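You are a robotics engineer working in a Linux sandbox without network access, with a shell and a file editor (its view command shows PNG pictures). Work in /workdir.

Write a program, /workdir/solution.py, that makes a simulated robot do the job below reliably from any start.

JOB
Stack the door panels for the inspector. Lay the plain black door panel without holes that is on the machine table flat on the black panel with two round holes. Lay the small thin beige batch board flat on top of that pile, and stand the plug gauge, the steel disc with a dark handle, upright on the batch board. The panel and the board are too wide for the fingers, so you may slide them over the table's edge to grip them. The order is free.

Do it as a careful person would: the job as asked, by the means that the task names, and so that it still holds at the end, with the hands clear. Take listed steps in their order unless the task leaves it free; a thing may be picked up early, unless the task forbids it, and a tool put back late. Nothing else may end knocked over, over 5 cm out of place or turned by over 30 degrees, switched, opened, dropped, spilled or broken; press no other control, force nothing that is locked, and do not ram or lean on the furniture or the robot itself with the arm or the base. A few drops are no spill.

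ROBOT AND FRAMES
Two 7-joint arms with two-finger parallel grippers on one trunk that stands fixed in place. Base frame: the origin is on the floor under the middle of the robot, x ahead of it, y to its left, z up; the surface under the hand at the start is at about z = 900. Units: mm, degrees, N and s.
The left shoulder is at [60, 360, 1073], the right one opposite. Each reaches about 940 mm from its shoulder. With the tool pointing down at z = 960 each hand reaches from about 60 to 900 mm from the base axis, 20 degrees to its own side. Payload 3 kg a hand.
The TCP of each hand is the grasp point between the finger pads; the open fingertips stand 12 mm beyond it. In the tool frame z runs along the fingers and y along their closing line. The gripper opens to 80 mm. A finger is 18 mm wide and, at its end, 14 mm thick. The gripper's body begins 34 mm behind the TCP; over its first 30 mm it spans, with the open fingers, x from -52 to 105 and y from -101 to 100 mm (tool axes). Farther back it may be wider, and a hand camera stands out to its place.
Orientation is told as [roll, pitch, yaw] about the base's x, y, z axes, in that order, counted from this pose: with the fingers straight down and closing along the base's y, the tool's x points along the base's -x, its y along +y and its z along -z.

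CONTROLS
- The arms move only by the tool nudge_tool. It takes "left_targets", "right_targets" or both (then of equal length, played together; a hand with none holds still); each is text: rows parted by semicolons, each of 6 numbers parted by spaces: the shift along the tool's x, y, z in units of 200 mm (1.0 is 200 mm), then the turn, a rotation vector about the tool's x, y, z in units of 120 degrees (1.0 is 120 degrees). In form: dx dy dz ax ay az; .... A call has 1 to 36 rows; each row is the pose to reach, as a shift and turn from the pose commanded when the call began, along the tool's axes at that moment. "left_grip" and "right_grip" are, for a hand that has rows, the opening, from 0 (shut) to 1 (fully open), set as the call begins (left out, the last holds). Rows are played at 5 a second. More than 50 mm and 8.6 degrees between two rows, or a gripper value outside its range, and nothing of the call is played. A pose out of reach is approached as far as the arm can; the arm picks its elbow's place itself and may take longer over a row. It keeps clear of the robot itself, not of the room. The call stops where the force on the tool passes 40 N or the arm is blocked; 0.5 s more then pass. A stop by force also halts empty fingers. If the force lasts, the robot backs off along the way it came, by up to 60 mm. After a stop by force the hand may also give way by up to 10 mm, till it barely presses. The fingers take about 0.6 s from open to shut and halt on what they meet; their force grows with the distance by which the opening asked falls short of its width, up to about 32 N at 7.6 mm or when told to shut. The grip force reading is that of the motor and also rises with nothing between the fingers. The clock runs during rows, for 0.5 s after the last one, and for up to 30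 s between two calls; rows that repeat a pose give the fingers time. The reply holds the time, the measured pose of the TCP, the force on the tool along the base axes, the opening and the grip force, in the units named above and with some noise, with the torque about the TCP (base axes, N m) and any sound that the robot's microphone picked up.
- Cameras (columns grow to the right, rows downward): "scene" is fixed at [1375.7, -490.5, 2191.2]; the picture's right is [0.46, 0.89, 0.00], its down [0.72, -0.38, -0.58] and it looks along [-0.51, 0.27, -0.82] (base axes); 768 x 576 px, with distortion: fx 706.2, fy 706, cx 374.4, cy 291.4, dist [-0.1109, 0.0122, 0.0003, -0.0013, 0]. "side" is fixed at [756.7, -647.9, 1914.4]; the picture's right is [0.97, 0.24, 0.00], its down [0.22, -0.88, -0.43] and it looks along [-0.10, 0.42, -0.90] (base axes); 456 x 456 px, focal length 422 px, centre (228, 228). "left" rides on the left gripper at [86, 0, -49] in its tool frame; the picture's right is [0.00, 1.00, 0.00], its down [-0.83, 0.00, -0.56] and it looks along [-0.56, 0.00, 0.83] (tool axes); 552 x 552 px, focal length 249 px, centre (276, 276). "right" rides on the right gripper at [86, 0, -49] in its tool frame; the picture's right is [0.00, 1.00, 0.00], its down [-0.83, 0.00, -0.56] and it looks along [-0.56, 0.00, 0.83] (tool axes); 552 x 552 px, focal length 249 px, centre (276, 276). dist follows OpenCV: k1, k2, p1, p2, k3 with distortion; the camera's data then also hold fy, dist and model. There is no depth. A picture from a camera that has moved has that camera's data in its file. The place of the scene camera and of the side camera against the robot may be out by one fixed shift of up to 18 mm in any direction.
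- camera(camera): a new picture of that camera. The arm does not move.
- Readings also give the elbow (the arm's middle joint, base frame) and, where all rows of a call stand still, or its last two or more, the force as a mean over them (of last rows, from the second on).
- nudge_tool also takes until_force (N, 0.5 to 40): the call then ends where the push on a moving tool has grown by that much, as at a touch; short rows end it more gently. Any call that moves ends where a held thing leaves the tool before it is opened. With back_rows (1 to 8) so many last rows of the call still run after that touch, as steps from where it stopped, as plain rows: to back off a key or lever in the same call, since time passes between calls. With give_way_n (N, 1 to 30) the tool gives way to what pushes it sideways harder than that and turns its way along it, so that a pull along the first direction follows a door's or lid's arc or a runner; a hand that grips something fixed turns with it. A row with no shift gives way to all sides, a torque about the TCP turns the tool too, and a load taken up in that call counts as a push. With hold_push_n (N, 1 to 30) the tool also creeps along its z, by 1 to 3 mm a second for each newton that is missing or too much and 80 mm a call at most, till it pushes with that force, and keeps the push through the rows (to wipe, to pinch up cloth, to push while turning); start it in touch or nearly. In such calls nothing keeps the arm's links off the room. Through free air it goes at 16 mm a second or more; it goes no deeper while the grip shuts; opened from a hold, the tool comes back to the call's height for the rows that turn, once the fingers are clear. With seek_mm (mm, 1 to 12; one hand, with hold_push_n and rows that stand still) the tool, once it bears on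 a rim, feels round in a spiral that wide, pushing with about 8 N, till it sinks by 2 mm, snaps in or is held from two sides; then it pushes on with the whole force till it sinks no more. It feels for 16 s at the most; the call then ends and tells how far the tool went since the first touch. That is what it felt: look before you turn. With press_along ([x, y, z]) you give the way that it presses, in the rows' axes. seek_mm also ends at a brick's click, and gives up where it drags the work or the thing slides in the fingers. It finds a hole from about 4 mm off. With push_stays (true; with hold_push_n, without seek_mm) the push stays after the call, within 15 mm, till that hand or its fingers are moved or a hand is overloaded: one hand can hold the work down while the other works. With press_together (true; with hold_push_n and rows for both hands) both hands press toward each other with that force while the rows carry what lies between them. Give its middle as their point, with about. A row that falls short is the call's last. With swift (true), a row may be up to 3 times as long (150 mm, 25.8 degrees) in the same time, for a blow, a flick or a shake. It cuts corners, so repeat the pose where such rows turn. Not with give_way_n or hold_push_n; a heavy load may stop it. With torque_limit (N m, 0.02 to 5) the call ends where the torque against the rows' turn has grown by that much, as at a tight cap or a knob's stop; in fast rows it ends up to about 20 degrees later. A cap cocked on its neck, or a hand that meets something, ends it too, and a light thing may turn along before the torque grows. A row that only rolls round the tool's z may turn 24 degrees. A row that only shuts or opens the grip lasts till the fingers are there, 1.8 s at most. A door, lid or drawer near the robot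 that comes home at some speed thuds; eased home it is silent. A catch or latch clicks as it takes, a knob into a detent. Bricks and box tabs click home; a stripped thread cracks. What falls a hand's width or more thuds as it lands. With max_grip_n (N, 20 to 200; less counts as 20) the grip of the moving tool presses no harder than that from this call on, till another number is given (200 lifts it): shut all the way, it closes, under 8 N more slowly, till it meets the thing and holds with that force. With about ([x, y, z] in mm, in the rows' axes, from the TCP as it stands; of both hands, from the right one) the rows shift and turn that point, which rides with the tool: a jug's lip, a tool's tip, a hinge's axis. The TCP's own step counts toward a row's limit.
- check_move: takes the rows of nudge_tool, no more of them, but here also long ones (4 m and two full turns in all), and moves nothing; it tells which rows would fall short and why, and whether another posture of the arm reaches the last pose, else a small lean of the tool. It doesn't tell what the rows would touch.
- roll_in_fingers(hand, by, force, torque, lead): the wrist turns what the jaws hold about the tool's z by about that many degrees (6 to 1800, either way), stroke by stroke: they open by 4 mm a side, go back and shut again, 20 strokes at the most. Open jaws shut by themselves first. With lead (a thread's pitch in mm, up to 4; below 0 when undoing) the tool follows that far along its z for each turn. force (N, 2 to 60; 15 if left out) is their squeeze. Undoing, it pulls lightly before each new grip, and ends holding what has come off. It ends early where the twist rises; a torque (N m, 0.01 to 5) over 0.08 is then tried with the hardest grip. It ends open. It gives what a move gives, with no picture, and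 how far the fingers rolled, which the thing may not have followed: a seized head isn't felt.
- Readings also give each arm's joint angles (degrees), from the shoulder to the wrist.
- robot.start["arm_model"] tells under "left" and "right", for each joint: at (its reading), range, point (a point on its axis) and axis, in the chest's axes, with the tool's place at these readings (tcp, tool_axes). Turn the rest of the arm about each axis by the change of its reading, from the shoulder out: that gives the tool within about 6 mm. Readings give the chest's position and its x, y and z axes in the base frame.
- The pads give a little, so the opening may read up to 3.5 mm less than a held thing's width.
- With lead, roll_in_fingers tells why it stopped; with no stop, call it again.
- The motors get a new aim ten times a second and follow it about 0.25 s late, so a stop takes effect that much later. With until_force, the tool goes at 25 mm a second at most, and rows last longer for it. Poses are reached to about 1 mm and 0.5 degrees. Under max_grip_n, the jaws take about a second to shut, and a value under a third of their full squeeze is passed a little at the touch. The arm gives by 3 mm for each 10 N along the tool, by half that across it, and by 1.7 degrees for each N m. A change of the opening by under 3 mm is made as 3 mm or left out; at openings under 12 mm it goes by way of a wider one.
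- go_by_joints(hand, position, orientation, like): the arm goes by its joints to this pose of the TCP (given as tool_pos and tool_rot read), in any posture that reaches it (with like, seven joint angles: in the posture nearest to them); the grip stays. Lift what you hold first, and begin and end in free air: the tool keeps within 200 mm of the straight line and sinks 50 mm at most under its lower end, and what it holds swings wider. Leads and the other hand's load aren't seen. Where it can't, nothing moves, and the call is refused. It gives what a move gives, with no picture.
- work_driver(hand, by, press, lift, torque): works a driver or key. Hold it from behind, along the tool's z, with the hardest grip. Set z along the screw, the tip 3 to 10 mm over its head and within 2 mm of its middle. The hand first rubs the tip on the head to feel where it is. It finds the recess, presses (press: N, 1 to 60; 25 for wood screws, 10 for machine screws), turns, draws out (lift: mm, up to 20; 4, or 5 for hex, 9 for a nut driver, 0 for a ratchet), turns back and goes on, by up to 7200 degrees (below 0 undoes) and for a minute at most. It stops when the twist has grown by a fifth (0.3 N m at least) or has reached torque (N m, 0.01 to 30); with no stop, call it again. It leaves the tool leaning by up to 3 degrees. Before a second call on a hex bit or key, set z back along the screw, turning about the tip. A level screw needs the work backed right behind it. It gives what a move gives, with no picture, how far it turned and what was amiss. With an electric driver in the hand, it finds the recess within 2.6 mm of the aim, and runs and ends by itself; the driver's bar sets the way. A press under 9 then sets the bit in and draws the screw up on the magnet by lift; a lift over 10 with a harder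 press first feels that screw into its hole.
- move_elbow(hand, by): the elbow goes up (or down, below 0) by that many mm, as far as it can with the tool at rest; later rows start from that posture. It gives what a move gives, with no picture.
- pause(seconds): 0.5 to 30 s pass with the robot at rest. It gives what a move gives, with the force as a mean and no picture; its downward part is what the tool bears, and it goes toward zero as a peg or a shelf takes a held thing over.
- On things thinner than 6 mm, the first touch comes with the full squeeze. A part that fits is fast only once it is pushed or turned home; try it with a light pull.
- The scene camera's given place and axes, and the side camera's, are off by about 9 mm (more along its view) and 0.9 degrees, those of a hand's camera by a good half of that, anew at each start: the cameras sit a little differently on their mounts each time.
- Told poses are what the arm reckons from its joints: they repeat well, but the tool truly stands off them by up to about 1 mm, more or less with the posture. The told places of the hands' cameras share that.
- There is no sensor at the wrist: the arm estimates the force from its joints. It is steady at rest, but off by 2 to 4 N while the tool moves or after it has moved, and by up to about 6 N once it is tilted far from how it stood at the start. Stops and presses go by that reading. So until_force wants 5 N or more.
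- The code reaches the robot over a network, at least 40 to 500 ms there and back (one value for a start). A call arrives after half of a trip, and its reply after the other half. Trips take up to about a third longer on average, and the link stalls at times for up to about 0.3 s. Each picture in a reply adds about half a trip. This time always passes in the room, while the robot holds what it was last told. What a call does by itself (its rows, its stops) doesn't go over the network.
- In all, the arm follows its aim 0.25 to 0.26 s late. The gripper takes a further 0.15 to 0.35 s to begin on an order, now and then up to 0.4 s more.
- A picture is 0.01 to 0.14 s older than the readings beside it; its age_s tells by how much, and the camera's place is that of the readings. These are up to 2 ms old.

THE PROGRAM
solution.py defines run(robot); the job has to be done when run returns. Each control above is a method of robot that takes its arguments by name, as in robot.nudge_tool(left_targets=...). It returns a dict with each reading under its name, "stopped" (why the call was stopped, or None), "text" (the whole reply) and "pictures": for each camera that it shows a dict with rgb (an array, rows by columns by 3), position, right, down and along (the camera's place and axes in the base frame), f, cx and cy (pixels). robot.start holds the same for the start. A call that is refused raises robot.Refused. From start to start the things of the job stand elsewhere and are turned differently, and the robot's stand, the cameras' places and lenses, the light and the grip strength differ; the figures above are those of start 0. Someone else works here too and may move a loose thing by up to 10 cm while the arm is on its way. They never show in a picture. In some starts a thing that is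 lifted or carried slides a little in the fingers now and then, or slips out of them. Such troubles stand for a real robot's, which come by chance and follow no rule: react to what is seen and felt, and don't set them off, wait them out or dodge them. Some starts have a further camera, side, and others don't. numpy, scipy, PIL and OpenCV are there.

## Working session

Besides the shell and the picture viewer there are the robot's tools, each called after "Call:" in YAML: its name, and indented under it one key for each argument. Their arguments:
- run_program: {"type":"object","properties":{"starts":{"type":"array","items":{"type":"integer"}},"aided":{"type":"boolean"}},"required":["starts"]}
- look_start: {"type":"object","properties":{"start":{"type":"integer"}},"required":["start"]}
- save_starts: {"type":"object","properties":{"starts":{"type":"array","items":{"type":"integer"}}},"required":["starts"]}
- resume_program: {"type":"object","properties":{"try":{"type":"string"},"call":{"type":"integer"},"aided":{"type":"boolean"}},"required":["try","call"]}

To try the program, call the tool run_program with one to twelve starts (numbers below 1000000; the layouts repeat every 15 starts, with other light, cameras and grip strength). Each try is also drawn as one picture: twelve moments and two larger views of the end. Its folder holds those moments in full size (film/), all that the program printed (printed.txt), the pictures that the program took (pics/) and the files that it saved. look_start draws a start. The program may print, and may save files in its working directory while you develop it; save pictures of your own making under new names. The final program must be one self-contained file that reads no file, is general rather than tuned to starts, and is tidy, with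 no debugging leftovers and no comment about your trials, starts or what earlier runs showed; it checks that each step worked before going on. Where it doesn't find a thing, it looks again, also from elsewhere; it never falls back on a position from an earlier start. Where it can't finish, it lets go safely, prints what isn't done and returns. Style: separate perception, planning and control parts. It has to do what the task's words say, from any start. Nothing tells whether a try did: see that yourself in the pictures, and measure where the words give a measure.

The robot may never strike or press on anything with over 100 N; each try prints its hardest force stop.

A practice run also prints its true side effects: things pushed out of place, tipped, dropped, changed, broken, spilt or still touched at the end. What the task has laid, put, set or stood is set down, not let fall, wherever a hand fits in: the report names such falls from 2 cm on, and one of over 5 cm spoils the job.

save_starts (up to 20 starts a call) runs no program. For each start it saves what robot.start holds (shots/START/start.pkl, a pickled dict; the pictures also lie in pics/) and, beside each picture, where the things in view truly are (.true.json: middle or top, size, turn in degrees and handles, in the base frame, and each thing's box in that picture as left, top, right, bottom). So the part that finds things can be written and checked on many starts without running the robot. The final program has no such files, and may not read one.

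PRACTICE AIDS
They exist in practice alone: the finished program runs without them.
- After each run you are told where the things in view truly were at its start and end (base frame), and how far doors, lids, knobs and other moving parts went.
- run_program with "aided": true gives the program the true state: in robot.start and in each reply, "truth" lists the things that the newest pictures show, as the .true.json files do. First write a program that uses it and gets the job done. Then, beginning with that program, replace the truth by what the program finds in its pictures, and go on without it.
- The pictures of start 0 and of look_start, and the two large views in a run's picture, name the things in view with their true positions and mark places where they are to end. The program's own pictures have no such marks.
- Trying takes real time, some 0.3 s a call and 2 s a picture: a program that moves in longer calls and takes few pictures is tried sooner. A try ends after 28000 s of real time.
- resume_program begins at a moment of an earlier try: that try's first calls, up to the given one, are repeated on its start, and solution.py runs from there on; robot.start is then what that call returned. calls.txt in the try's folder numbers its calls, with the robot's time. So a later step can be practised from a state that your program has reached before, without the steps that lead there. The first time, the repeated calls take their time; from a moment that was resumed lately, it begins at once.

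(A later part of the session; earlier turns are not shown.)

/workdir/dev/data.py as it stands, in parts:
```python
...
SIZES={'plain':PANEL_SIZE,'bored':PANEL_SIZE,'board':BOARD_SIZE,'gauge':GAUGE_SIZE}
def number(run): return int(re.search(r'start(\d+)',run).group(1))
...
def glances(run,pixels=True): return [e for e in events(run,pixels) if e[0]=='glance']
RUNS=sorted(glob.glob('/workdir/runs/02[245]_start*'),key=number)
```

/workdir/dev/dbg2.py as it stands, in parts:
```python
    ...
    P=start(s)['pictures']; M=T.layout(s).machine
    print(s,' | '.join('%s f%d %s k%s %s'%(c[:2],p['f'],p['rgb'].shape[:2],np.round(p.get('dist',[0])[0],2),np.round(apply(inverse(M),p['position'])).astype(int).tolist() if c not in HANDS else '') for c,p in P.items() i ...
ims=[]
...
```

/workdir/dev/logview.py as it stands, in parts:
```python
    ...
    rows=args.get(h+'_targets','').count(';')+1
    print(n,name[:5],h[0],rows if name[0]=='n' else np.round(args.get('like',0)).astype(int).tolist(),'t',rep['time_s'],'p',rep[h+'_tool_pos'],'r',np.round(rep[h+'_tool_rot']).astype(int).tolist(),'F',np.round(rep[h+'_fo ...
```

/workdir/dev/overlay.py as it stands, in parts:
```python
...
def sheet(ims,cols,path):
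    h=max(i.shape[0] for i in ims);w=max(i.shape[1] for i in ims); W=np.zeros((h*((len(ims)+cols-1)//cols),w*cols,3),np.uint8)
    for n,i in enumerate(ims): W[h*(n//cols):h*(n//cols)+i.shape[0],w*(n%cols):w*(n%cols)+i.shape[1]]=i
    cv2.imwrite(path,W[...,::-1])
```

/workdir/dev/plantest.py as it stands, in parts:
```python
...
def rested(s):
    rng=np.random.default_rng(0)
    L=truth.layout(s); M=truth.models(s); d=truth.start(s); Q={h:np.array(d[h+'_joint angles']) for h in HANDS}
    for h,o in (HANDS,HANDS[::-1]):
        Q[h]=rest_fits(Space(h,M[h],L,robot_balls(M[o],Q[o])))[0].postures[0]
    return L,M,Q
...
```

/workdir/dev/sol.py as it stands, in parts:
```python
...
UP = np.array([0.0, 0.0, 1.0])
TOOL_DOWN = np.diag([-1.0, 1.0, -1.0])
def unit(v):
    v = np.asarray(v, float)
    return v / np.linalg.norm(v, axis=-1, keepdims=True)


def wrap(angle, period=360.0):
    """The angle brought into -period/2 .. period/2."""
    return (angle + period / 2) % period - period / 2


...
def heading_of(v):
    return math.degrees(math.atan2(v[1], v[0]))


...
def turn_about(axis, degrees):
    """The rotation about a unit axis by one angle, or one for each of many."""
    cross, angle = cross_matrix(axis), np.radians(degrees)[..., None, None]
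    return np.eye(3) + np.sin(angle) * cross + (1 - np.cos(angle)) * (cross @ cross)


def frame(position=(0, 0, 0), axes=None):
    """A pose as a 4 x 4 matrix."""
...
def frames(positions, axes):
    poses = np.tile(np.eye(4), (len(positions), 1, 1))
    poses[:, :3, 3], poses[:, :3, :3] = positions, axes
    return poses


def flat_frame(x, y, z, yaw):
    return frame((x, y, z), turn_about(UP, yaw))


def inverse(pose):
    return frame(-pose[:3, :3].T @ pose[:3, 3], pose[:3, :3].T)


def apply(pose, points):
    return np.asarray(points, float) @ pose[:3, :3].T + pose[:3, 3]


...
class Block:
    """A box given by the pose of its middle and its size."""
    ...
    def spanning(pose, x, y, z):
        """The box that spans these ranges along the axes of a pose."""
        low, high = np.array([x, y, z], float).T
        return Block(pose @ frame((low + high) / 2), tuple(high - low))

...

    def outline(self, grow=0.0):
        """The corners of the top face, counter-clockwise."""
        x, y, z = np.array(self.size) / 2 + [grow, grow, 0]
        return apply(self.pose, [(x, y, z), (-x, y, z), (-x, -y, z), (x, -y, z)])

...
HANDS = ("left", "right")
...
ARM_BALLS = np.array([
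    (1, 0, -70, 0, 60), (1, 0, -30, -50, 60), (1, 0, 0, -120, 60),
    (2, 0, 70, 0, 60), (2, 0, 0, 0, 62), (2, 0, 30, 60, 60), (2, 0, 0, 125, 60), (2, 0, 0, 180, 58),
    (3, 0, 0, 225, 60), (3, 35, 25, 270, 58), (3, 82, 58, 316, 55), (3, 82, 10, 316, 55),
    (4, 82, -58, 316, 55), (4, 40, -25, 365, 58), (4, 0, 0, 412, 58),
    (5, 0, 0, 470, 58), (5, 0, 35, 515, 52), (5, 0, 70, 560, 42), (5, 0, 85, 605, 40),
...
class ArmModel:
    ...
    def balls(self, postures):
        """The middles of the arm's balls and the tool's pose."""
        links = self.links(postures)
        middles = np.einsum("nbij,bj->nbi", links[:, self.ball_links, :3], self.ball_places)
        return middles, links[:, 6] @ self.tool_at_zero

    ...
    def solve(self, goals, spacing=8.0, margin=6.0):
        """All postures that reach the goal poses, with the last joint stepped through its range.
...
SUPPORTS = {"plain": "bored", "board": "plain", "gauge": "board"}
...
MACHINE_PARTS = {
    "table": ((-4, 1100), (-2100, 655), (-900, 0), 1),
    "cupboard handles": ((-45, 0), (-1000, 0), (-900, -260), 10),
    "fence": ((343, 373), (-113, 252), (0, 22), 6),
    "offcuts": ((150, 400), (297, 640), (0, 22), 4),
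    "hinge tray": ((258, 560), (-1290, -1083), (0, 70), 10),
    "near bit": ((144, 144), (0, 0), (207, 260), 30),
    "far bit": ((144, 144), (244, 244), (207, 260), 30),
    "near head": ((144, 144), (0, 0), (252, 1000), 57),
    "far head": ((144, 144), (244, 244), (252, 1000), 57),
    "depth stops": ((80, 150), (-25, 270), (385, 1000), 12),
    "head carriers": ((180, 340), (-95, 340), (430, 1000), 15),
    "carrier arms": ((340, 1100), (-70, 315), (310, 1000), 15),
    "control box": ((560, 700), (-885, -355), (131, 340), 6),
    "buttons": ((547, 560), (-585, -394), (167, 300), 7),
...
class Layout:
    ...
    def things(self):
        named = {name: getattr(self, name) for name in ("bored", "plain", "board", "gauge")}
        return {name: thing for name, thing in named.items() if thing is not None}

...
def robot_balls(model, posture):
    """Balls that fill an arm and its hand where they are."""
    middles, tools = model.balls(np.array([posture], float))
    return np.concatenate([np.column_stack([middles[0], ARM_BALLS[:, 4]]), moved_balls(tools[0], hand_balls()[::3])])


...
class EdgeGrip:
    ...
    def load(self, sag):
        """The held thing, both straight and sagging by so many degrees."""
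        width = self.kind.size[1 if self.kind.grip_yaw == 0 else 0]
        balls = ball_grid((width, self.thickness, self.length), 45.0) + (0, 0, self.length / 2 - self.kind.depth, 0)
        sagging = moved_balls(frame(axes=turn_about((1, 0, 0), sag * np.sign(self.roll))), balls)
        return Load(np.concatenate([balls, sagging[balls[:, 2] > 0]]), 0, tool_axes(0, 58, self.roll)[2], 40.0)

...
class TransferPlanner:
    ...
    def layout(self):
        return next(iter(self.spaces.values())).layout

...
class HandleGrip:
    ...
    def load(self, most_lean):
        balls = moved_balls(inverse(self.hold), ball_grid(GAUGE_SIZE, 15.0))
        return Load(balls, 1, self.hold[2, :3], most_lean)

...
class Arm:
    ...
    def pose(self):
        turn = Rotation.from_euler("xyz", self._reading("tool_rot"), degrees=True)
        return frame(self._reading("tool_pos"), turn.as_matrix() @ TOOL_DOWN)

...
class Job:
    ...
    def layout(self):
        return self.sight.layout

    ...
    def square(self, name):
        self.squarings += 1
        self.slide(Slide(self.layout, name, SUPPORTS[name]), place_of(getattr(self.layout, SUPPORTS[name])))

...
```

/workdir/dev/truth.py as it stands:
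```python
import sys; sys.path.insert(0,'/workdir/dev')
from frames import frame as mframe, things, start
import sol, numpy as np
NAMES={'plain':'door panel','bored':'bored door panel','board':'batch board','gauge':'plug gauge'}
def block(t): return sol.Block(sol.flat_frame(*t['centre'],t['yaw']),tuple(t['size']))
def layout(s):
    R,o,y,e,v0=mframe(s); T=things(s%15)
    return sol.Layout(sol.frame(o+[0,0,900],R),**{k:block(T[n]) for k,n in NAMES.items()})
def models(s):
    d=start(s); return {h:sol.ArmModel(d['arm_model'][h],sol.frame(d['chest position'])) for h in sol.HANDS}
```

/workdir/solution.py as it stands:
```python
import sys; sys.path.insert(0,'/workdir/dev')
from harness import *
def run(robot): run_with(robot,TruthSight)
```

View /workdir/out/sheet.png

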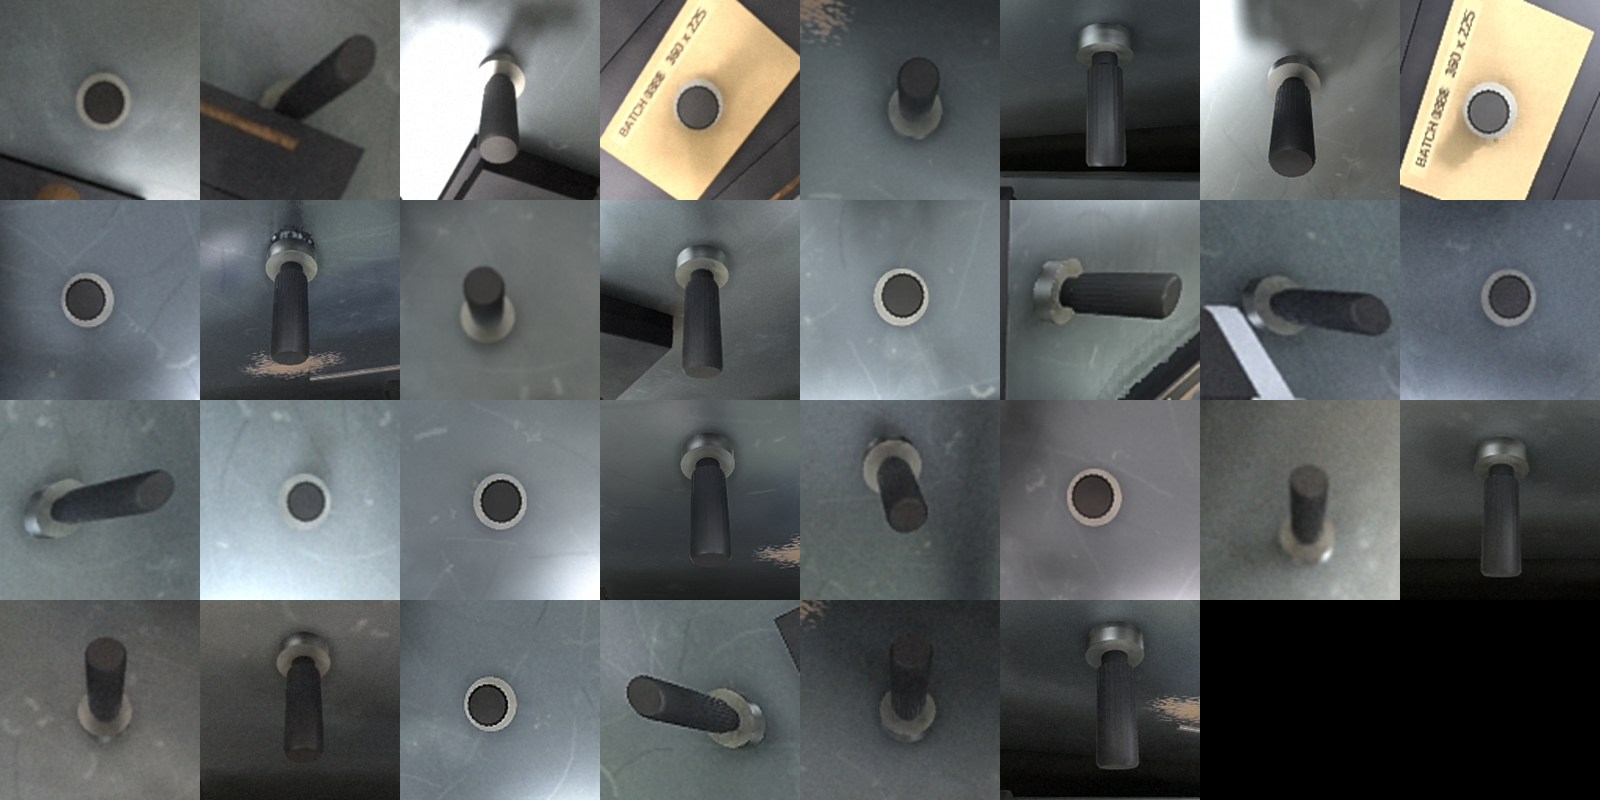

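```bash
cd /workdir
cat > parts/40_views.py <<'E'
# ======================================================================================
# Perception: pictures
# ======================================================================================

DIRECTIONS = 12             # edges are sorted into this many directions
COARSE = 4                  # what hides the table is worked out for every fourth pixel


def ramp(values, low, high):
    """0 up to low and 1 from high on."""
    return np.clip((values - low) / (high - low), 0, 1)


def edge_gaps(tones, valid):
    """For each direction, how far each pixel is from an edge that runs about that way."""
    slopes = np.stack([cv2.Sobel(tones, cv2.CV_32F, *order, scale=1 / 8) for order in ((1, 0), (0, 1))])
    strongest = (slopes ** 2).sum(0).argmax(-1)
    across, down = np.take_along_axis(slopes, strongest[None, ..., None], -1)[..., 0]
    noise = np.median(np.hypot(across, down)[valid])
    low = max(0.012, 1.5 * noise)
    edges = cv2.Canny((across * 1e4).astype(np.int16), (down * 1e4).astype(np.int16),
                      low * 1e4, 2 * low * 1e4, L2gradient=True).astype(bool) & valid
    directions = np.degrees(np.arctan2(-across[edges], down[edges]))
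    gaps = np.ones((DIRECTIONS, *edges.shape), np.uint8)
    gaps[:, edges] = np.abs(wrap(directions - np.arange(DIRECTIONS)[:, None] * 180 / DIRECTIONS, 180)) > 19
    return np.array([cv2.distanceTransform(layer, cv2.DIST_L2, 5) for layer in gaps])


class View:
    """One picture, freed of its distortion, with its edges and colours."""

    def __init__(self, camera, picture):
        self.camera, self.focus = camera, picture["f"]
        axes = np.column_stack([picture[axis] for axis in ("right", "down", "along")])
        self.pose = self.told_pose = frame(picture["position"], Rotation.from_matrix(axes).as_matrix())
        rgb, border = np.asarray(picture["rgb"], np.uint8), 32 if "dist" in picture else 2
        self.centre = np.array([picture["cx"], picture["cy"]]) + border
        self.size = np.array(rgb.shape[1::-1]) + 2 * border
        lens = np.array([[self.focus, 0, picture["cx"] - 0.5], [0, picture.get("fy", self.focus), picture["cy"] - 0.5],
                         [0, 0, 1]])
        pinhole = np.array([[self.focus, 0, self.centre[0]], [0, self.focus, self.centre[1]], [0, 0, 1]])
        maps = cv2.initUndistortRectifyMap(lens, np.array(picture.get("dist", [0] * 5), float), None, pinhole,
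                                           self.size.tolist(), cv2.CV_32FC1)
        self.valid = cv2.remap(np.ones(rgb.shape[:2], np.uint8), *maps, cv2.INTER_NEAREST)
        self.valid = cv2.erode(self.valid, np.ones((5, 5)), borderValue=0).astype(bool)
        self.rgb = cv2.remap(rgb, *maps, cv2.INTER_LINEAR, borderMode=cv2.BORDER_REPLICATE)
        self.tones = np.log(cv2.GaussianBlur(self.rgb.astype(np.float32), (0, 0), 0.7) + 20)
        self.gaps = edge_gaps(self.tones, self.valid)

    @property
    def eye(self):
        return self.pose[:3, 3]

    @cached_property
    def _rays(self):
        columns, rows = np.meshgrid(*(np.arange(COARSE / 2, side + COARSE / 2, COARSE) for side in self.size))
        return np.stack([columns - self.centre[0], rows - self.centre[1], np.full(rows.shape, self.focus)],
                        axis=-1).astype(np.float32) / np.float32(self.focus)

    def depths(self, blocks=(), balls=np.zeros((0, 4))):
        """A coarse picture of how far ahead of the camera the nearest of these boxes and balls is."""
        depths = np.full(self._rays.shape[:2], np.inf, np.float32)
        for block in blocks:
            seen_from = (inverse(block.pose) @ self.pose).astype(np.float32)
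            with np.errstate(divide="ignore", invalid="ignore"):
                slowness = 1 / (self._rays @ seen_from[:3, :3].T)
                middles, halves = -seen_from[:3, 3] * slowness, np.abs(np.float32(block.size) / 2 * slowness)
                enters, leaves = (middles - halves).max(-1), (middles + halves).min(-1)
            depths = np.where((0 < enters) & (enters < leaves), np.minimum(depths, enters), depths)
        middles = apply(inverse(self.pose), balls[:, :3]).astype(np.float32)
        directions = unit(self._rays).astype(np.float32)
        for middle, radius in zip(middles, balls[:, 3]):
            if middle @ middle > radius ** 2:
                hit = directions @ middle > math.sqrt(middle @ middle - radius ** 2)
                depths[hit] = np.minimum(depths[hit], middle[2] - radius / 2)
        return depths
E
cat > parts/42_shapes.py <<'E'
# ======================================================================================
# Perception: what the things look like
# ======================================================================================

AXES = np.eye(3)


def edge_rows(points, tangents, face, other_face, weight, offset=0.0):
    """Samples of edges as rows of 14 numbers.

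    Point, tangent, the normals of the two faces that meet there (it shows if one of them does),
    weight, and how far to the side of the point the edge is seen (the outline of something round).
    """
    rows = np.zeros((len(points), 14), np.float32)
    for columns, values in zip(np.split(rows, (3, 6, 9, 12, 13), axis=1),
                               (points, tangents, face, other_face, weight, offset)):
        columns[:] = values
    return rows


def line_edge(start, end, spacing, face, other_face, weight=1.0, offset=0.0):
    way = np.subtract(end, start)
    count = max(1, round(np.linalg.norm(way) / spacing))
    return edge_rows(start + (np.arange(count)[:, None] + 0.5) / count * way, unit(way), face, other_face, weight, offset)


def rim_edges(block, spacing, height, face, weight=1.0):
    """The four level edges of a box at a height under its top; without a face, those where a side shows."""
    corners = block.outline() - height * UP
    sides = unit(np.cross(np.roll(corners, -1, 0) - corners, UP))
    return np.concatenate([line_edge(start, end, spacing, side, side if face is None else face, weight)
                           for start, end, side in zip(corners, np.roll(corners, -1, 0), sides)])


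def box_edges(block, spacing, foot_weight=1.0):
    return np.concatenate([rim_edges(block, spacing, 0, UP),
                           rim_edges(block, spacing, block.size[2], None, foot_weight)])


def ring_edges(middle, radius, count, face, weight=1.0):
    outward = turn_about(UP, np.arange(count) * 360 / count)[:, :, 0]
    return edge_rows(middle + radius * outward, np.cross(UP, outward), outward, outward if face is None else face, weight)


def post_edges(foot, height, radius, spacing, weight=1.0):
    """The two sides of an upright cylinder."""
    return np.concatenate([line_edge(foot, foot + height * UP, spacing, AXES[0], -AXES[0], weight, side * radius)
                           for side in (-1, 1)])
E
cat build.py
```

```text
import glob,sys
def source(upto='99'):
    return '\n\n'.join(open(f).read().rstrip('\n')+'\n' for f in sorted(glob.glob('/workdir/parts/*.py')) if f.split('/')[-1][:2]<=upto)
if __name__=='__main__':
    s=source(); open('/workdir/dev/sol.py','w').write(s)
    if 'lib' not in sys.argv: open('/workdir/solution.py','w').write(s)
```

```bash
cd /workdir; cat >> parts/42_shapes.py <<'E'


@dataclass(frozen=True)
class Shape:
    """The edges and the spots of colour by which a thing is known, in its own frame."""
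    edges: np.ndarray
    spots: dict                 # colour: points
    lever: float                # how far its edges are from the axis about which it may be turned
    period: float               # it looks the same after a turn of so many degrees


def grid_spots(xs, ys, z):
    return np.array([(x, y, z) for x in xs for y in ys], np.float32)


def panel_shape(bored):
    top = PANEL_SIZE[2] / 2
    field = Block.spanning(np.eye(4), *((-side / 2, side / 2) for side in PANEL_FIELD[:2]), (0, top))
    edges = [box_edges(Block(np.eye(4), PANEL_SIZE), 20), rim_edges(field, 26, 0, UP, 0.4)]
    return Shape(np.concatenate(edges), {}, 180, 360 if bored else 180)


def board_shape():
    return Shape(rim_edges(Block(np.eye(4), BOARD_SIZE), 10, 0, UP), {}, 70, 180)


def gauge_shape():
    foot, height = -GAUGE_SIZE[2] / 2 * UP, GAUGE_SIZE[2]
    return Shape(np.concatenate([post_edges(foot + 22 * UP, height - 24, 10.5, 6), ring_edges(-foot, 10, 14, UP),
                                 ring_edges(foot + 12 * UP, 17.5, 20, UP)]), {}, 0, 0)
E
python3 - <<'E'
p='/workdir/parts/42_shapes.py'; s=open(p).read()
s=s.replace("unit(way), face, other_face, weight, offset)","way / count, face, other_face, weight, offset)")
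s=s.replace("np.cross(UP, outward), outward,","np.cross(UP, outward) * 2 * math.pi * radius / count, outward,")
s=s.replace("Point, tangent, the normals","Point, the piece of edge that it stands for, the normals")
open(p,'w').write(s)
E
cat > parts/44_search.py <<'E'
# ======================================================================================
# Perception: finding a shape in one picture
# ======================================================================================

NEIGHBOURS = np.array(list(itertools.product((-1, 0, 1), repeat=3)), float)


def place_of(pose):
    """The x, y and yaw of a pose."""
    return np.array([*pose[:2, 3], heading_of(pose[:3, 0])])


def place_frames(places):
    return frames(places * (1, 1, 0), turn_about(UP, places[:, 2]))


def mount_frame(error):
    """The small shift (mm) and turn (degrees) by which a camera sits off its told pose."""
    return frame(error[:3], Rotation.from_rotvec(error[3:], degrees=True).as_matrix())


@dataclass(frozen=True)
class Sighting:
    """Where one picture shows a thing."""
    view: View
    place: np.ndarray
    covariance: np.ndarray
    sensitivity: np.ndarray     # how the place changes with the error of the camera's mount
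    extent: float               # how many pixels of its edges ought to show
    quality: float              # the share of these that do, less what is amiss in its colours

    @property
    def evidence(self):
        return self.extent * (self.quality - Matcher.CHANCE)


class Matcher:
    """Rates places (x, y and yaw) of a shape by how well they fit one picture."""

    CHANCE = 0.4                # a place whose quality is under this speaks against the thing
    BLUR = 1.3                  # pixels by which an edge may be off at the best

    def __init__(self, view, shape, rest, depths):
        """rest is the shape's height and tilt, as a pose; depths tell what hides it."""
        self.view, self.shape, self.rest, self.depths = view, shape, rest, depths

    def _seen_from(self, places, mount=np.eye(4)):
        return (inverse(self.view.pose @ mount) @ place_frames(places) @ self.rest).astype(np.float32)

    def _project(self, poses, points):
        """Picture coordinates (in focal lengths) and depths of points, for each pose."""
        x, y, z = (poses[:, :3, :3].reshape(-1, 3) @ points.T + poses[:, :3, 3].reshape(-1, 1)).reshape(
            len(poses), 3, -1).swapaxes(0, 1)
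        z = np.maximum(z, 1)
        return x / z, y / z, z

    def _edges(self, poses):
        """Picture coordinates, depths and directions (in pixels) of the edge samples, and whether they face us."""
        points, pieces, face, other_face, _, offsets = np.split(self.shape.edges, (3, 6, 9, 12, 13), axis=1)
        x, y, z = self._project(poses, points)
        along = (poses[:, :3, :3].reshape(-1, 3) @ pieces.T).reshape(len(poses), 3, -1)
        across, down = (along[:, 0] - x * along[:, 2]) / z, (along[:, 1] - y * along[:, 2]) / z
        eyes = -np.einsum("kij,ki->kj", poses[:, :3, :3], poses[:, :3, 3])
        if offsets.any():
            aside = np.cross(unit(pieces), eyes[:, None] - points)
            aside *= offsets / (np.linalg.norm(aside, axis=-1, keepdims=True) + 1e-6)
            x, y, z = np.einsum("kij,knj->ikn", poses[:, :3, :3], points + aside) + poses[:, :3, 3].T[..., None]
            z = np.maximum(z, 1)
            x, y = x / z, y / z
        facing = (eyes @ face.T > dot(face, points)) | (eyes @ other_face.T > dot(other_face, points))
        return x, y, z, across * self.view.focus, down * self.view.focus, facing

    def _look_up(self, layers, x, y, z, tolerance):
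        """Whether the picture can show these points, and how near to what is wanted there they come."""
        view = self.view
        column, row = (np.clip(value * view.focus + np.float32(centre + 0.5), 0, side - 1).astype(np.int32)
                       for value, centre, side in zip((x, y), view.centre, view.size))
        shown = view.valid[row, column] & (z > 30) & (z < self.depths[row // COARSE, column // COARSE])
        slack = np.maximum(tolerance * view.focus / z, self.BLUR)
        return shown, np.exp(-0.5 * (view.gaps[layers, row, column] / slack) ** 2)

    def _match(self, poses, tolerance):
        """The weight of each edge sample and how well it is matched, and the quality of each pose."""
        x, y, z, across, down, facing = self._edges(poses)
        layers = np.rint(np.arctan2(down, across) * (DIRECTIONS / math.pi)).astype(np.int32) % DIRECTIONS
        shown, matches = self._look_up(layers, x, y, z, tolerance)
        lengths = np.minimum(np.hypot(across, down), np.linalg.norm(self.shape.edges[:, 3:6], axis=1))
        weights = lengths * self.shape.edges[:, 12] * (shown & facing)
        quality = dot(weights, matches) / (weights.sum(1) + 1e-6)
        return weights, matches, quality

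    def evidence(self, places, tolerance):
        rated = (self._match(self._seen_from(part), tolerance)
                 for part in np.array_split(places, len(places) // 1000 + 1))
        return np.concatenate([weights.sum(1) * (quality - self.CHANCE) for weights, _, quality in rated])

    def steps(self, step):
        """A step in x, y and yaw that moves the shape's edges by about so many mm."""
        return np.array([step, step, math.degrees(step / self.shape.lever) if self.shape.lever else 0.0])

    def climb(self, places, step, finest=0.5, beam=12, cost=lambda places: 0.0):
        """The best place near these, which lie about a step apart."""
        while True:
            best = places[np.argsort(cost(places) - self.evidence(places, 0.6 * step))[:beam]]
            if step <= finest:
                return best[0]
            step /= 2
            places = np.unique(np.round((best[:, None] + NEIGHBOURS * self.steps(step)).reshape(-1, 3), 3), axis=0)

    def near(self, place, reach):
        """The sighting of the shape within about so many mm of a place."""
        count = min(5, math.ceil(reach / 5))
        step = reach / count
        offsets = np.array(list(itertools.product(range(-count, count + 1), repeat=3))) * self.steps(step)
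        scale = np.where(self.steps(reach) > 0, self.steps(reach), 1)
        extent = self._match(self._seen_from(place[None]), step)[0].sum()

        def cost(places):
            return 0.04 * (extent + 30) * (((places - place) / scale) ** 2).sum(1)

        return self.sighting(self.climb(np.unique(place + offsets, axis=0), step, cost=cost))

    def sighting(self, place):
        poses = self._seen_from(place[None])
        (weights,), (matches,), (quality,) = self._match(poses, 0.0)
        x, y, _, across, down, _ = self._edges(poses)
        moved = np.concatenate([self._seen_from(place + 0.1 * np.eye(3)),
                                *(self._seen_from(place[None], mount_frame(error)) for error in 0.1 * np.eye(6))])
        moved_x, moved_y = self._edges(moved)[:2]
        slopes = ((moved_x - x) * down - (moved_y - y) * across) * self.view.focus / 0.1 / (np.hypot(across, down) + 1e-6)
        information = (slopes * weights * (matches > 0.5) / 30) @ slopes.T
        covariance = np.linalg.inv(information[:3, :3] + np.eye(3) / 100 ** 2)
        return Sighting(self.view, place, covariance, covariance @ information[:3, 3:], weights.sum(), quality)
E
grep -n "def place_of" -A4 parts/54_skills.py; grep -n "place_of(" parts/*.py | grep -v "def "
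```

```text
38:def place_of(thing):
39-    return np.array([*thing.middle[:2], thing.yaw])
40-
41-
42-def placed(thing, place):
parts/54_skills.py:114:        self.start = place_of(self.thing)
parts/54_skills.py:447:        return self._plan(partial(self.picks, places=[(place_of(self.thing), 0.0)] if places is None else places))
parts/80_job.py:188:        self.slide(Slide(self.layout, name, SUPPORTS[name]), place_of(getattr(self.layout, SUPPORTS[name])))
```

```bash
cd /workdir; python3 - <<'E'
import re
def sub(p,a,b,n=1):
    s=open(p).read(); assert a in s,(p,a); open(p,'w').write(s.replace(a,b))
sub('parts/54_skills.py','''def place_of(thing):
    return np.array([*thing.middle[:2], thing.yaw])


''','')
sub('parts/54_skills.py','place_of(self.thing)','place_of(self.thing.pose)')
sub('parts/80_job.py','place_of(getattr(self.layout, SUPPORTS[name]))','place_of(getattr(self.layout, SUPPORTS[name]).pose)')
txt='''def place_of(pose):
    """The x, y and yaw of a pose."""
    return np.array([*pose[:2, 3], heading_of(pose[:3, 0])])


def place_frames(places):
    return frames(places * (1, 1, 0), turn_about(UP, places[:, 2]))


'''
sub('parts/44_search.py',txt,'')
sub('parts/10_geometry.py','def inverse(pose):',txt+'def inverse(pose):')
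mf='''def mount_frame(error):
    """The small shift (mm) and turn (degrees) by which a camera sits off its told pose."""
    return frame(error[:3], Rotation.from_rotvec(error[3:], degrees=True).as_matrix())


'''
sub('parts/44_search.py',mf,'')
sub('parts/40_views.py','def edge_gaps(',mf+'def edge_gaps(')
sub('parts/40_views.py','''        self.pose = self.told_pose = frame(picture["position"], Rotation.from_matrix(axes).as_matrix())
''','''        self.error = error
        self.pose = frame(picture["position"], Rotation.from_matrix(axes).as_matrix()) @ mount_frame(error)
''')
sub('parts/40_views.py','def __init__(self, camera, picture):','def __init__(self, camera, picture, error):\n        """error is what is known of how the camera sits off its told pose."""')
sub('parts/10_geometry.py','''    def outline(self, grow=0.0):''','''    def grown(self, by):
        return Block(self.pose, tuple(np.add(self.size, 2 * by)))

    def outline(self, grow=0.0):''')
E
sed -n 30,48p parts/54_skills.py; grep -n "place_of" dev/*.py | grep -v sol.py
cat > parts/45_belief.py <<'E'
# ======================================================================================
# Perception: putting the sightings together
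# ======================================================================================

class Belief:
    """A Kalman filter over the errors of the cameras' mounts and the places of machine and things."""

    FIXED_MOUNT = (10, 10, 13, 0.7, 0.7, 0.7)       # spreads of the errors, in mm and degrees
    HAND_MOUNT = (3, 3, 4, 0.4, 0.4, 0.4)
    SIGHTING = (1.0, 1.0, 0.25)                     # what the edges of one sighting have in common

    def __init__(self, cameras, names):
        sizes = dict.fromkeys(cameras, 6) | dict.fromkeys(names, 3)
        self.parts = dict(zip(sizes, np.split(np.arange(sum(sizes.values())), np.cumsum(list(sizes.values())))))
        self.mean, self.covariance = np.zeros(sum(sizes.values())), np.eye(sum(sizes.values()))
        for camera in cameras:
            self.reset(camera, 0.0, self.HAND_MOUNT if camera in HANDS else self.FIXED_MOUNT)

    def __getitem__(self, name):
        return self.mean[self.parts[name]]

    def reset(self, name, mean, spread):
        part = self.parts[name]
        self.mean[part] = mean
        self.covariance[part] = self.covariance[:, part] = 0.0
        self.loosen(name, spread)

    def loosen(self, name, spread):
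        self.covariance[self.parts[name], self.parts[name]] += np.square(spread)

    def spread(self, name):
        return np.sqrt(self.covariance[self.parts[name], self.parts[name]])

    def _compare(self, name, sighting):
        """How the sighting depends on the state, by how much it is off, and the covariance of that."""
        camera = sighting.view.camera
        slopes = np.zeros((3, len(self.mean)))
        slopes[:, self.parts[name]], slopes[:, self.parts[camera]] = np.eye(3), sighting.sensitivity
        off = sighting.place - self[name] - sighting.sensitivity @ (self[camera] - sighting.view.error)
        off[2] = wrap(off[2])
        return slopes, off, slopes @ self.covariance @ slopes.T + sighting.covariance + np.diag(np.square(self.SIGHTING))

    def surprise(self, name, sighting):
        """By how many standard deviations a sighting is off."""
        _, off, covariance = self._compare(name, sighting)
        return math.sqrt(off @ np.linalg.solve(covariance, off))

    def absorb(self, name, sighting):
        slopes, off, covariance = self._compare(name, sighting)
        gain = np.linalg.solve(covariance, slopes @ self.covariance).T
        self.mean += gain @ off
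        self.covariance -= gain @ covariance @ gain.T
E
python3 build.py lib
cat > dev/calib.py <<'E'
"""Mount errors of the recorded runs, from the true places of the things."""
from data import *
import time
SH={'plain':panel_shape(False),'bored':panel_shape(True),'board':board_shape(),'gauge':gauge_shape()}
ORDER=['bored','plain','board','gauge']
def tblock(n,t): return Block(flat_frame(*t['centre'],t['yaw']),SIZES[n])
def arms(s,read):
    ms=T.models(s); return {h:robot_balls(ms[h],read[h+'_joint angles']) for h in HANDS}
def rawpose(read,h): return frame(read[h+'_tool_pos'],Rotation.from_euler('xyz',read[h+'_tool_rot'],degrees=True).as_matrix()@TOOL_DOWN)
HIDE=["near bit","far bit","near head","far head","head carriers","carrier arms","control box","gantry"]
def depths(v,s,read,true,name):
    L=T.layout(s); A=arms(s,read)
    if not hasattr(v,'base'):
        balls=np.concatenate([A[h] if h!=v.camera else A[h][:len(ARM_BALLS)-3] for h in HANDS]); balls[:,3]+=10
        blocks=[L.part(p).grown(MACHINE_PARTS[p][3]*.85) for p in HIDE]+[Block.spanning(rawpose(read,h),(-20,13),(-105,105),(-60,15)) for h in HANDS]
        v.base=v.depths(blocks,balls)
    above=[tblock(n,true[n]).grown(3) for n in ORDER[ORDER.index(name)+1:] if n in true] if name in ORDER else [tblock(n,t).grown(3) for n,t in true.items()]
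    return np.where(np.isfinite(v.depths(above)),0,v.base)
def usable(true): return {n:t for n,t in true.items() if t['tilt']<1 and t['centre'][2]<(990 if n=='gauge' else 942)}
def holding(read): return any(read[h+'_width']<40 for h in HANDS)
if __name__=='__main__':
  out={}
  for r in RUNS:
    s=number(r); G=glances(r); B=Belief(list(G[0][2]),ORDER); t0=time.time(); res=[]
    for _,call,pics,read,true in G[:14]:
        if holding(read): continue
        for c,p in pics.items():
            if p['position'][2]<960: continue
            for n,t in usable(true).items():
                v=View(c,p,B[c].copy()) if n==list(usable(true))[0] or (B.spread(c)[3]>.3 and c not in HANDS) else v
                pl=np.array([*t['centre'][:2],t['yaw']]); B.reset(n,pl,(.3,.3,.1))
                m=Matcher(v,SH[n],frame((0,0,t['centre'][2])),depths(v,s,read,true,n))
                g=m.near(pl,40 if B.spread(c)[3]>.5 and c not in HANDS else 12)
                if g.quality>.6 and g.extent>(60 if n=='gauge' else 200) and B.surprise(n,g)<4: res.append(B.surprise(n,g)); B.absorb(n,g)
    out[s]={c:B[c].copy() for c in G[0][2]}
    print(s,len(res),'%.1f %.0fs'%(np.sqrt(np.mean(np.square(res))),time.time()-t0),' '.join('%s %s'%(c[:2],np.round(e,1).tolist()) for c,e in out[s].items()),flush=True)
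  pickle.dump(out,open('/workdir/out/mounts.pkl','wb'))
E
export OMP_NUM_THREADS=1 OPENBLAS_NUM_THREADS=1; cd dev; timeout 550 python3 calib.py
```

```text
FLAT_KINDS = {
    "plain": FlatKind(PANEL_SIZE, PANEL_FIELD, 90, PALM, 4, 26, (17, 42), 1.0,
                      tuple(itertools.product((0, -35, 35, -70, 70, -105, 105, -155, 155), (0, -35, 35, -85, 85)))),
    "board": FlatKind(BOARD_SIZE, (0, 0, 0), 0, 12, 0, 36, (12, 40, -18), 0.2,
                      tuple(itertools.product((0, -15, 15, -35, 35), (0, -20, 20)))),
}


def placed(thing, place):
    """The thing lying flat at a place (x, y, yaw), at the same height."""
    return Block(flat_frame(place[0], place[1], thing.middle[2], place[2]), thing.size)


def place_frames(places, height):
    return frames(np.column_stack([places[:, :2], np.full(len(places), height)]), turn_about(UP, places[:, 2]))


def rim_balls(size):
    balls = ball_grid(size, 20.0)
dev/plantest.py:35:                msg+=' > %s%d c%d %s'%(f.hand[0],round(np.degrees(np.arcsin(min(1,-f.course.steps[0][2,2])))),f.clearance,uv(L,place_of(th)))Traceback (most recent call last):
  File "/workdir/dev/calib.py", line 33, in <module>
    g=m.near(pl,40 if B.spread(c)[3]>.5 and c not in HANDS else 12)
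  File "/workdir/dev/sol.py", line 720, in near
    extent = self._match(self._seen_from(place[None]), step)[0].sum()
                         ~~~~~~~~~~~~~~~^^^^^^^^^^^^^
  File "/workdir/dev/sol.py", line 652, in _seen_from
    return (inverse(self.view.pose @ mount) @ place_frames(places) @ self.rest).astype(np.float32)
                                              ~~~~~~~~~~~~^^^^^^^^
TypeError: place_frames() missing 1 required positional argument: 'height'
```

```bash
cd /workdir; python3 - <<'E'
def sub(p,a,b,n=1):
    s=open(p).read(); assert a in s,(p,a); open(p,'w').write(s.replace(a,b))
sub('parts/54_skills.py','''def place_frames(places, height):
    return frames(np.column_stack([places[:, :2], np.full(len(places), height)]), turn_about(UP, places[:, 2]))


''','')
sub('parts/10_geometry.py','''def place_frames(places):
    return frames(places * (1, 1, 0), turn_about(UP, places[:, 2]))''','''def place_frames(places, height=0.0):
    return frames(places * (1, 1, 0) + height * UP, turn_about(UP, places[:, 2]))''')
sub('dev/plantest.py','place_of(th)','place_of(th.pose)')
E
python3 build.py lib; export OMP_NUM_THREADS=1 OPENBLAS_NUM_THREADS=1; cd dev; timeout 550 python3 calib.py
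```

```text
0 111 0.9 5s sc [0.9, 2.0, 12.7, 0.1, -0.5, 0.8] ri [-0.4, -2.5, 3.4, -0.2, -0.3, 0.4] le [0.1, -4.4, 1.9, 0.6, -0.2, 0.0] si [1.3, -1.1, 1.8, 0.4, 0.2, 0.5]
1 62 1.5 6s sc [1.8, -17.5, -53.0, 0.7, 0.5, -1.1] ri [2.8, -2.4, -4.5, -0.3, -0.1, -0.4] le [-2.7, 3.4, -7.4, -0.2, 0.1, -0.5] si [-4.3, -0.3, 10.4, 0.5, -0.8, 0.1]
2 77 1.1 6s sc [5.7, -4.6, 22.2, -0.7, -1.0, -0.2] ri [4.5, 1.1, -2.0, -0.1, 0.5, -0.0] le [-6.9, -1.0, 2.5, -0.3, -0.0, 0.4] si [-0.8, 4.2, 7.2, 0.4, 0.2, 0.6]
3 85 1.2 5s sc [-5.8, 16.9, 10.9, -0.1, 0.5, -0.7] ri [3.2, -4.5, 5.7, 0.3, 0.6, 0.0] le [-1.6, -2.8, -0.8, 0.1, -0.3, 0.1] si [-0.2, 3.5, 10.8, -0.1, 0.3, -0.3]
5 84 0.9 5s sc [8.3, 1.0, 7.3, -0.8, 0.1, -0.1] ri [1.7, -1.0, -0.4, 0.1, 0.3, 0.6] le [3.7, 2.9, -3.6, 0.5, 0.7, 0.4] si [-4.5, -1.3, 4.2, -0.1, -0.2, -0.4]
6 88 1.1 8s sc [-3.7, 13.2, 3.2, -0.9, 0.7, 0.9] ri [7.0, -2.9, 1.1, 0.3, 0.4, -0.3] le [-0.9, -3.6, -3.6, 0.1, -0.4, 0.1] si [1.0, 1.0, 0.9, -0.1, 0.1, -0.3]
7 88 1.1 8s sc [5.6, 2.0, -2.1, 0.1, -0.6, 0.4] ri [-3.2, 1.8, 6.8, 0.2, 0.5, 0.1] le [-1.3, 1.5, 2.4, -0.3, -0.3, 0.2] si [6.1, 2.0, 0.6, -0.6, -0.4, -0.0]
8 81 0.9 9s sc [-3.9, -2.7, 10.0, -1.1, -0.9, -0.0] ri [-2.3, 0.5, 5.2, 0.2, -0.3, -0.4] le [-0.1, -1.6, -1.5, 0.1, -0.1, 0.2] si [-8.1, 13.2, 11.9, 0.0, -0.4, 0.2]
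9 105 0.9 6s sc [4.7, -5.6, 13.5, -0.2, 0.3, 0.3] ri [-4.9, 1.7, -2.5, 0.1, 0.5, 0.2] le [-0.2, 2.4, -5.0, -0.2, -0.2, 0.2] si [-9.9, 1.1, 13.7, -0.1, 0.3, 0.1]
10 87 1.3 6s sc [-8.4, 1.4, 21.5, -0.2, -0.8, -0.1] ri [-1.5, 2.4, 4.8, 0.2, -0.0, 0.3] le [-1.9, 1.7, 1.4, 0.5, 0.0, 0.3] si [-2.6, 8.7, -0.4, -0.4, -0.1, 0.1]
11 77 1.3 8s sc [-0.5, 22.4, -4.8, -0.3, 0.5, 0.1] ri [3.7, 0.9, 4.6, -0.0, 0.2, -0.1] le [7.4, 4.2, 10.8, -0.2, -0.6, -0.2] si [0.0, 0.0, 0.0, 0.0, 0.0, 0.0]
12 100 1.1 6s sc [-6.8, 6.7, 8.1, 0.4, 0.3, -0.3] ri [0.1, -3.6, 1.8, 0.2, -0.5, 0.1] le [-3.5, -3.5, -4.5, 0.3, 0.0, -0.4] si [2.7, 5.1, -11.5, -0.2, 0.4, -0.1]
13 88 1.2 7s sc [-10.3, -2.5, 13.4, -1.1, 0.2, -0.1] ri [-1.4, 4.0, 2.1, 0.2, -0.3, -0.1] le [7.9, -2.3, 6.0, 0.7, 0.1, 0.1] si [-2.3, 3.8, -2.3, -0.0, 0.0, 0.4]
14 101 0.9 6s sc [1.8, 9.1, 9.0, -0.1, 0.6, -0.6] ri [4.9, -0.6, -4.6, 0.1, 0.1, 0.4] le [1.0, 2.1, 6.6, -0.0, -0.0, 0.2] si [-1.4, 0.5, -6.9, -0.1, -0.0, 0.3]
34 90 0.9 5s sc [3.3, 5.7, 19.2, 0.2, -0.1, -0.8] ri [-4.3, 5.3, 3.1, -0.1, -0.1, -0.0] le [-0.1, 3.0, 0.5, -0.4, -0.0, -0.1] si [4.1, 2.8, 6.9, -0.2, 0.2, -0.5]
```

```bash
cd /workdir; cat > dev/show.py <<'E'
"""Overlays for perception work."""
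from calib import *
from overlay import sheet
def draw(im,m,place,k=1):
    poses=m._seen_from(place[None]); (w,),(ma,),q=m._match(poses,0.)[:3]; x,y,z,*_,facing=m._edges(poses); v=m.view
    for i in range(len(w)):
        if not facing[0,i] or z[0,i]<30: continue
        p=(np.array([x[0,i],y[0,i]])*v.focus+v.centre+.5)*k-.5
        if np.abs(p).max()<5000: cv2.circle(im,tuple(np.int32(p*16)),20,(0,120,255) if w[i]==0 else (0,255,0) if ma[i]>.5 else (255,0,0),-1,cv2.LINE_AA,4)
def base(v,k=1,edges=False,dep=None):
    im=v.rgb.copy()
    if edges: im[v.gaps[:DIRECTIONS].min(0)==0]=(255,255,0)
    if dep is not None:
        h=cv2.resize(np.isfinite(dep).astype(np.uint8),None,fx=COARSE,fy=COARSE,interpolation=0)[:im.shape[0],:im.shape[1]]>0; im[h]=im[h]*.6+np.array([60,0,60])
    return cv2.resize(im,None,fx=k,fy=k,interpolation=cv2.INTER_LINEAR)
if __name__=='__main__':
    E=pickle.load(open('/workdir/out/mounts.pkl','rb')); ims=[]
    for a in sys.argv[1:]:
        s,i,c,*e=a.split(','); s=int(s); r=[x for x in RUNS if number(x)==s][0]; _,call,pics,read,true=glances(r)[int(i)]
        if c=='hand': c=[k for k in pics if k in HANDS][0]
        v=View(c,pics[c],E[s][c]); ms=[(Matcher(v,SH[n],frame((0,0,t['centre'][2])),depths(v,s,read,true,n)),np.array([*t['centre'][:2],t['yaw']])) for n,t in usable(true).items()]
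        im=base(v,1,bool(e),v.base)
        for m,pl in ms: draw(im,m,pl)
        ims.append(im)
    sheet(ims,2,'/workdir/out/sheet.png')
E
export OMP_NUM_THREADS=1 OPENBLAS_NUM_THREADS=1; cd dev; python3 show.py 1,1,scene 8,1,scene 6,1,scene,e 3,1,scene,e
```

```text
(no output)
```

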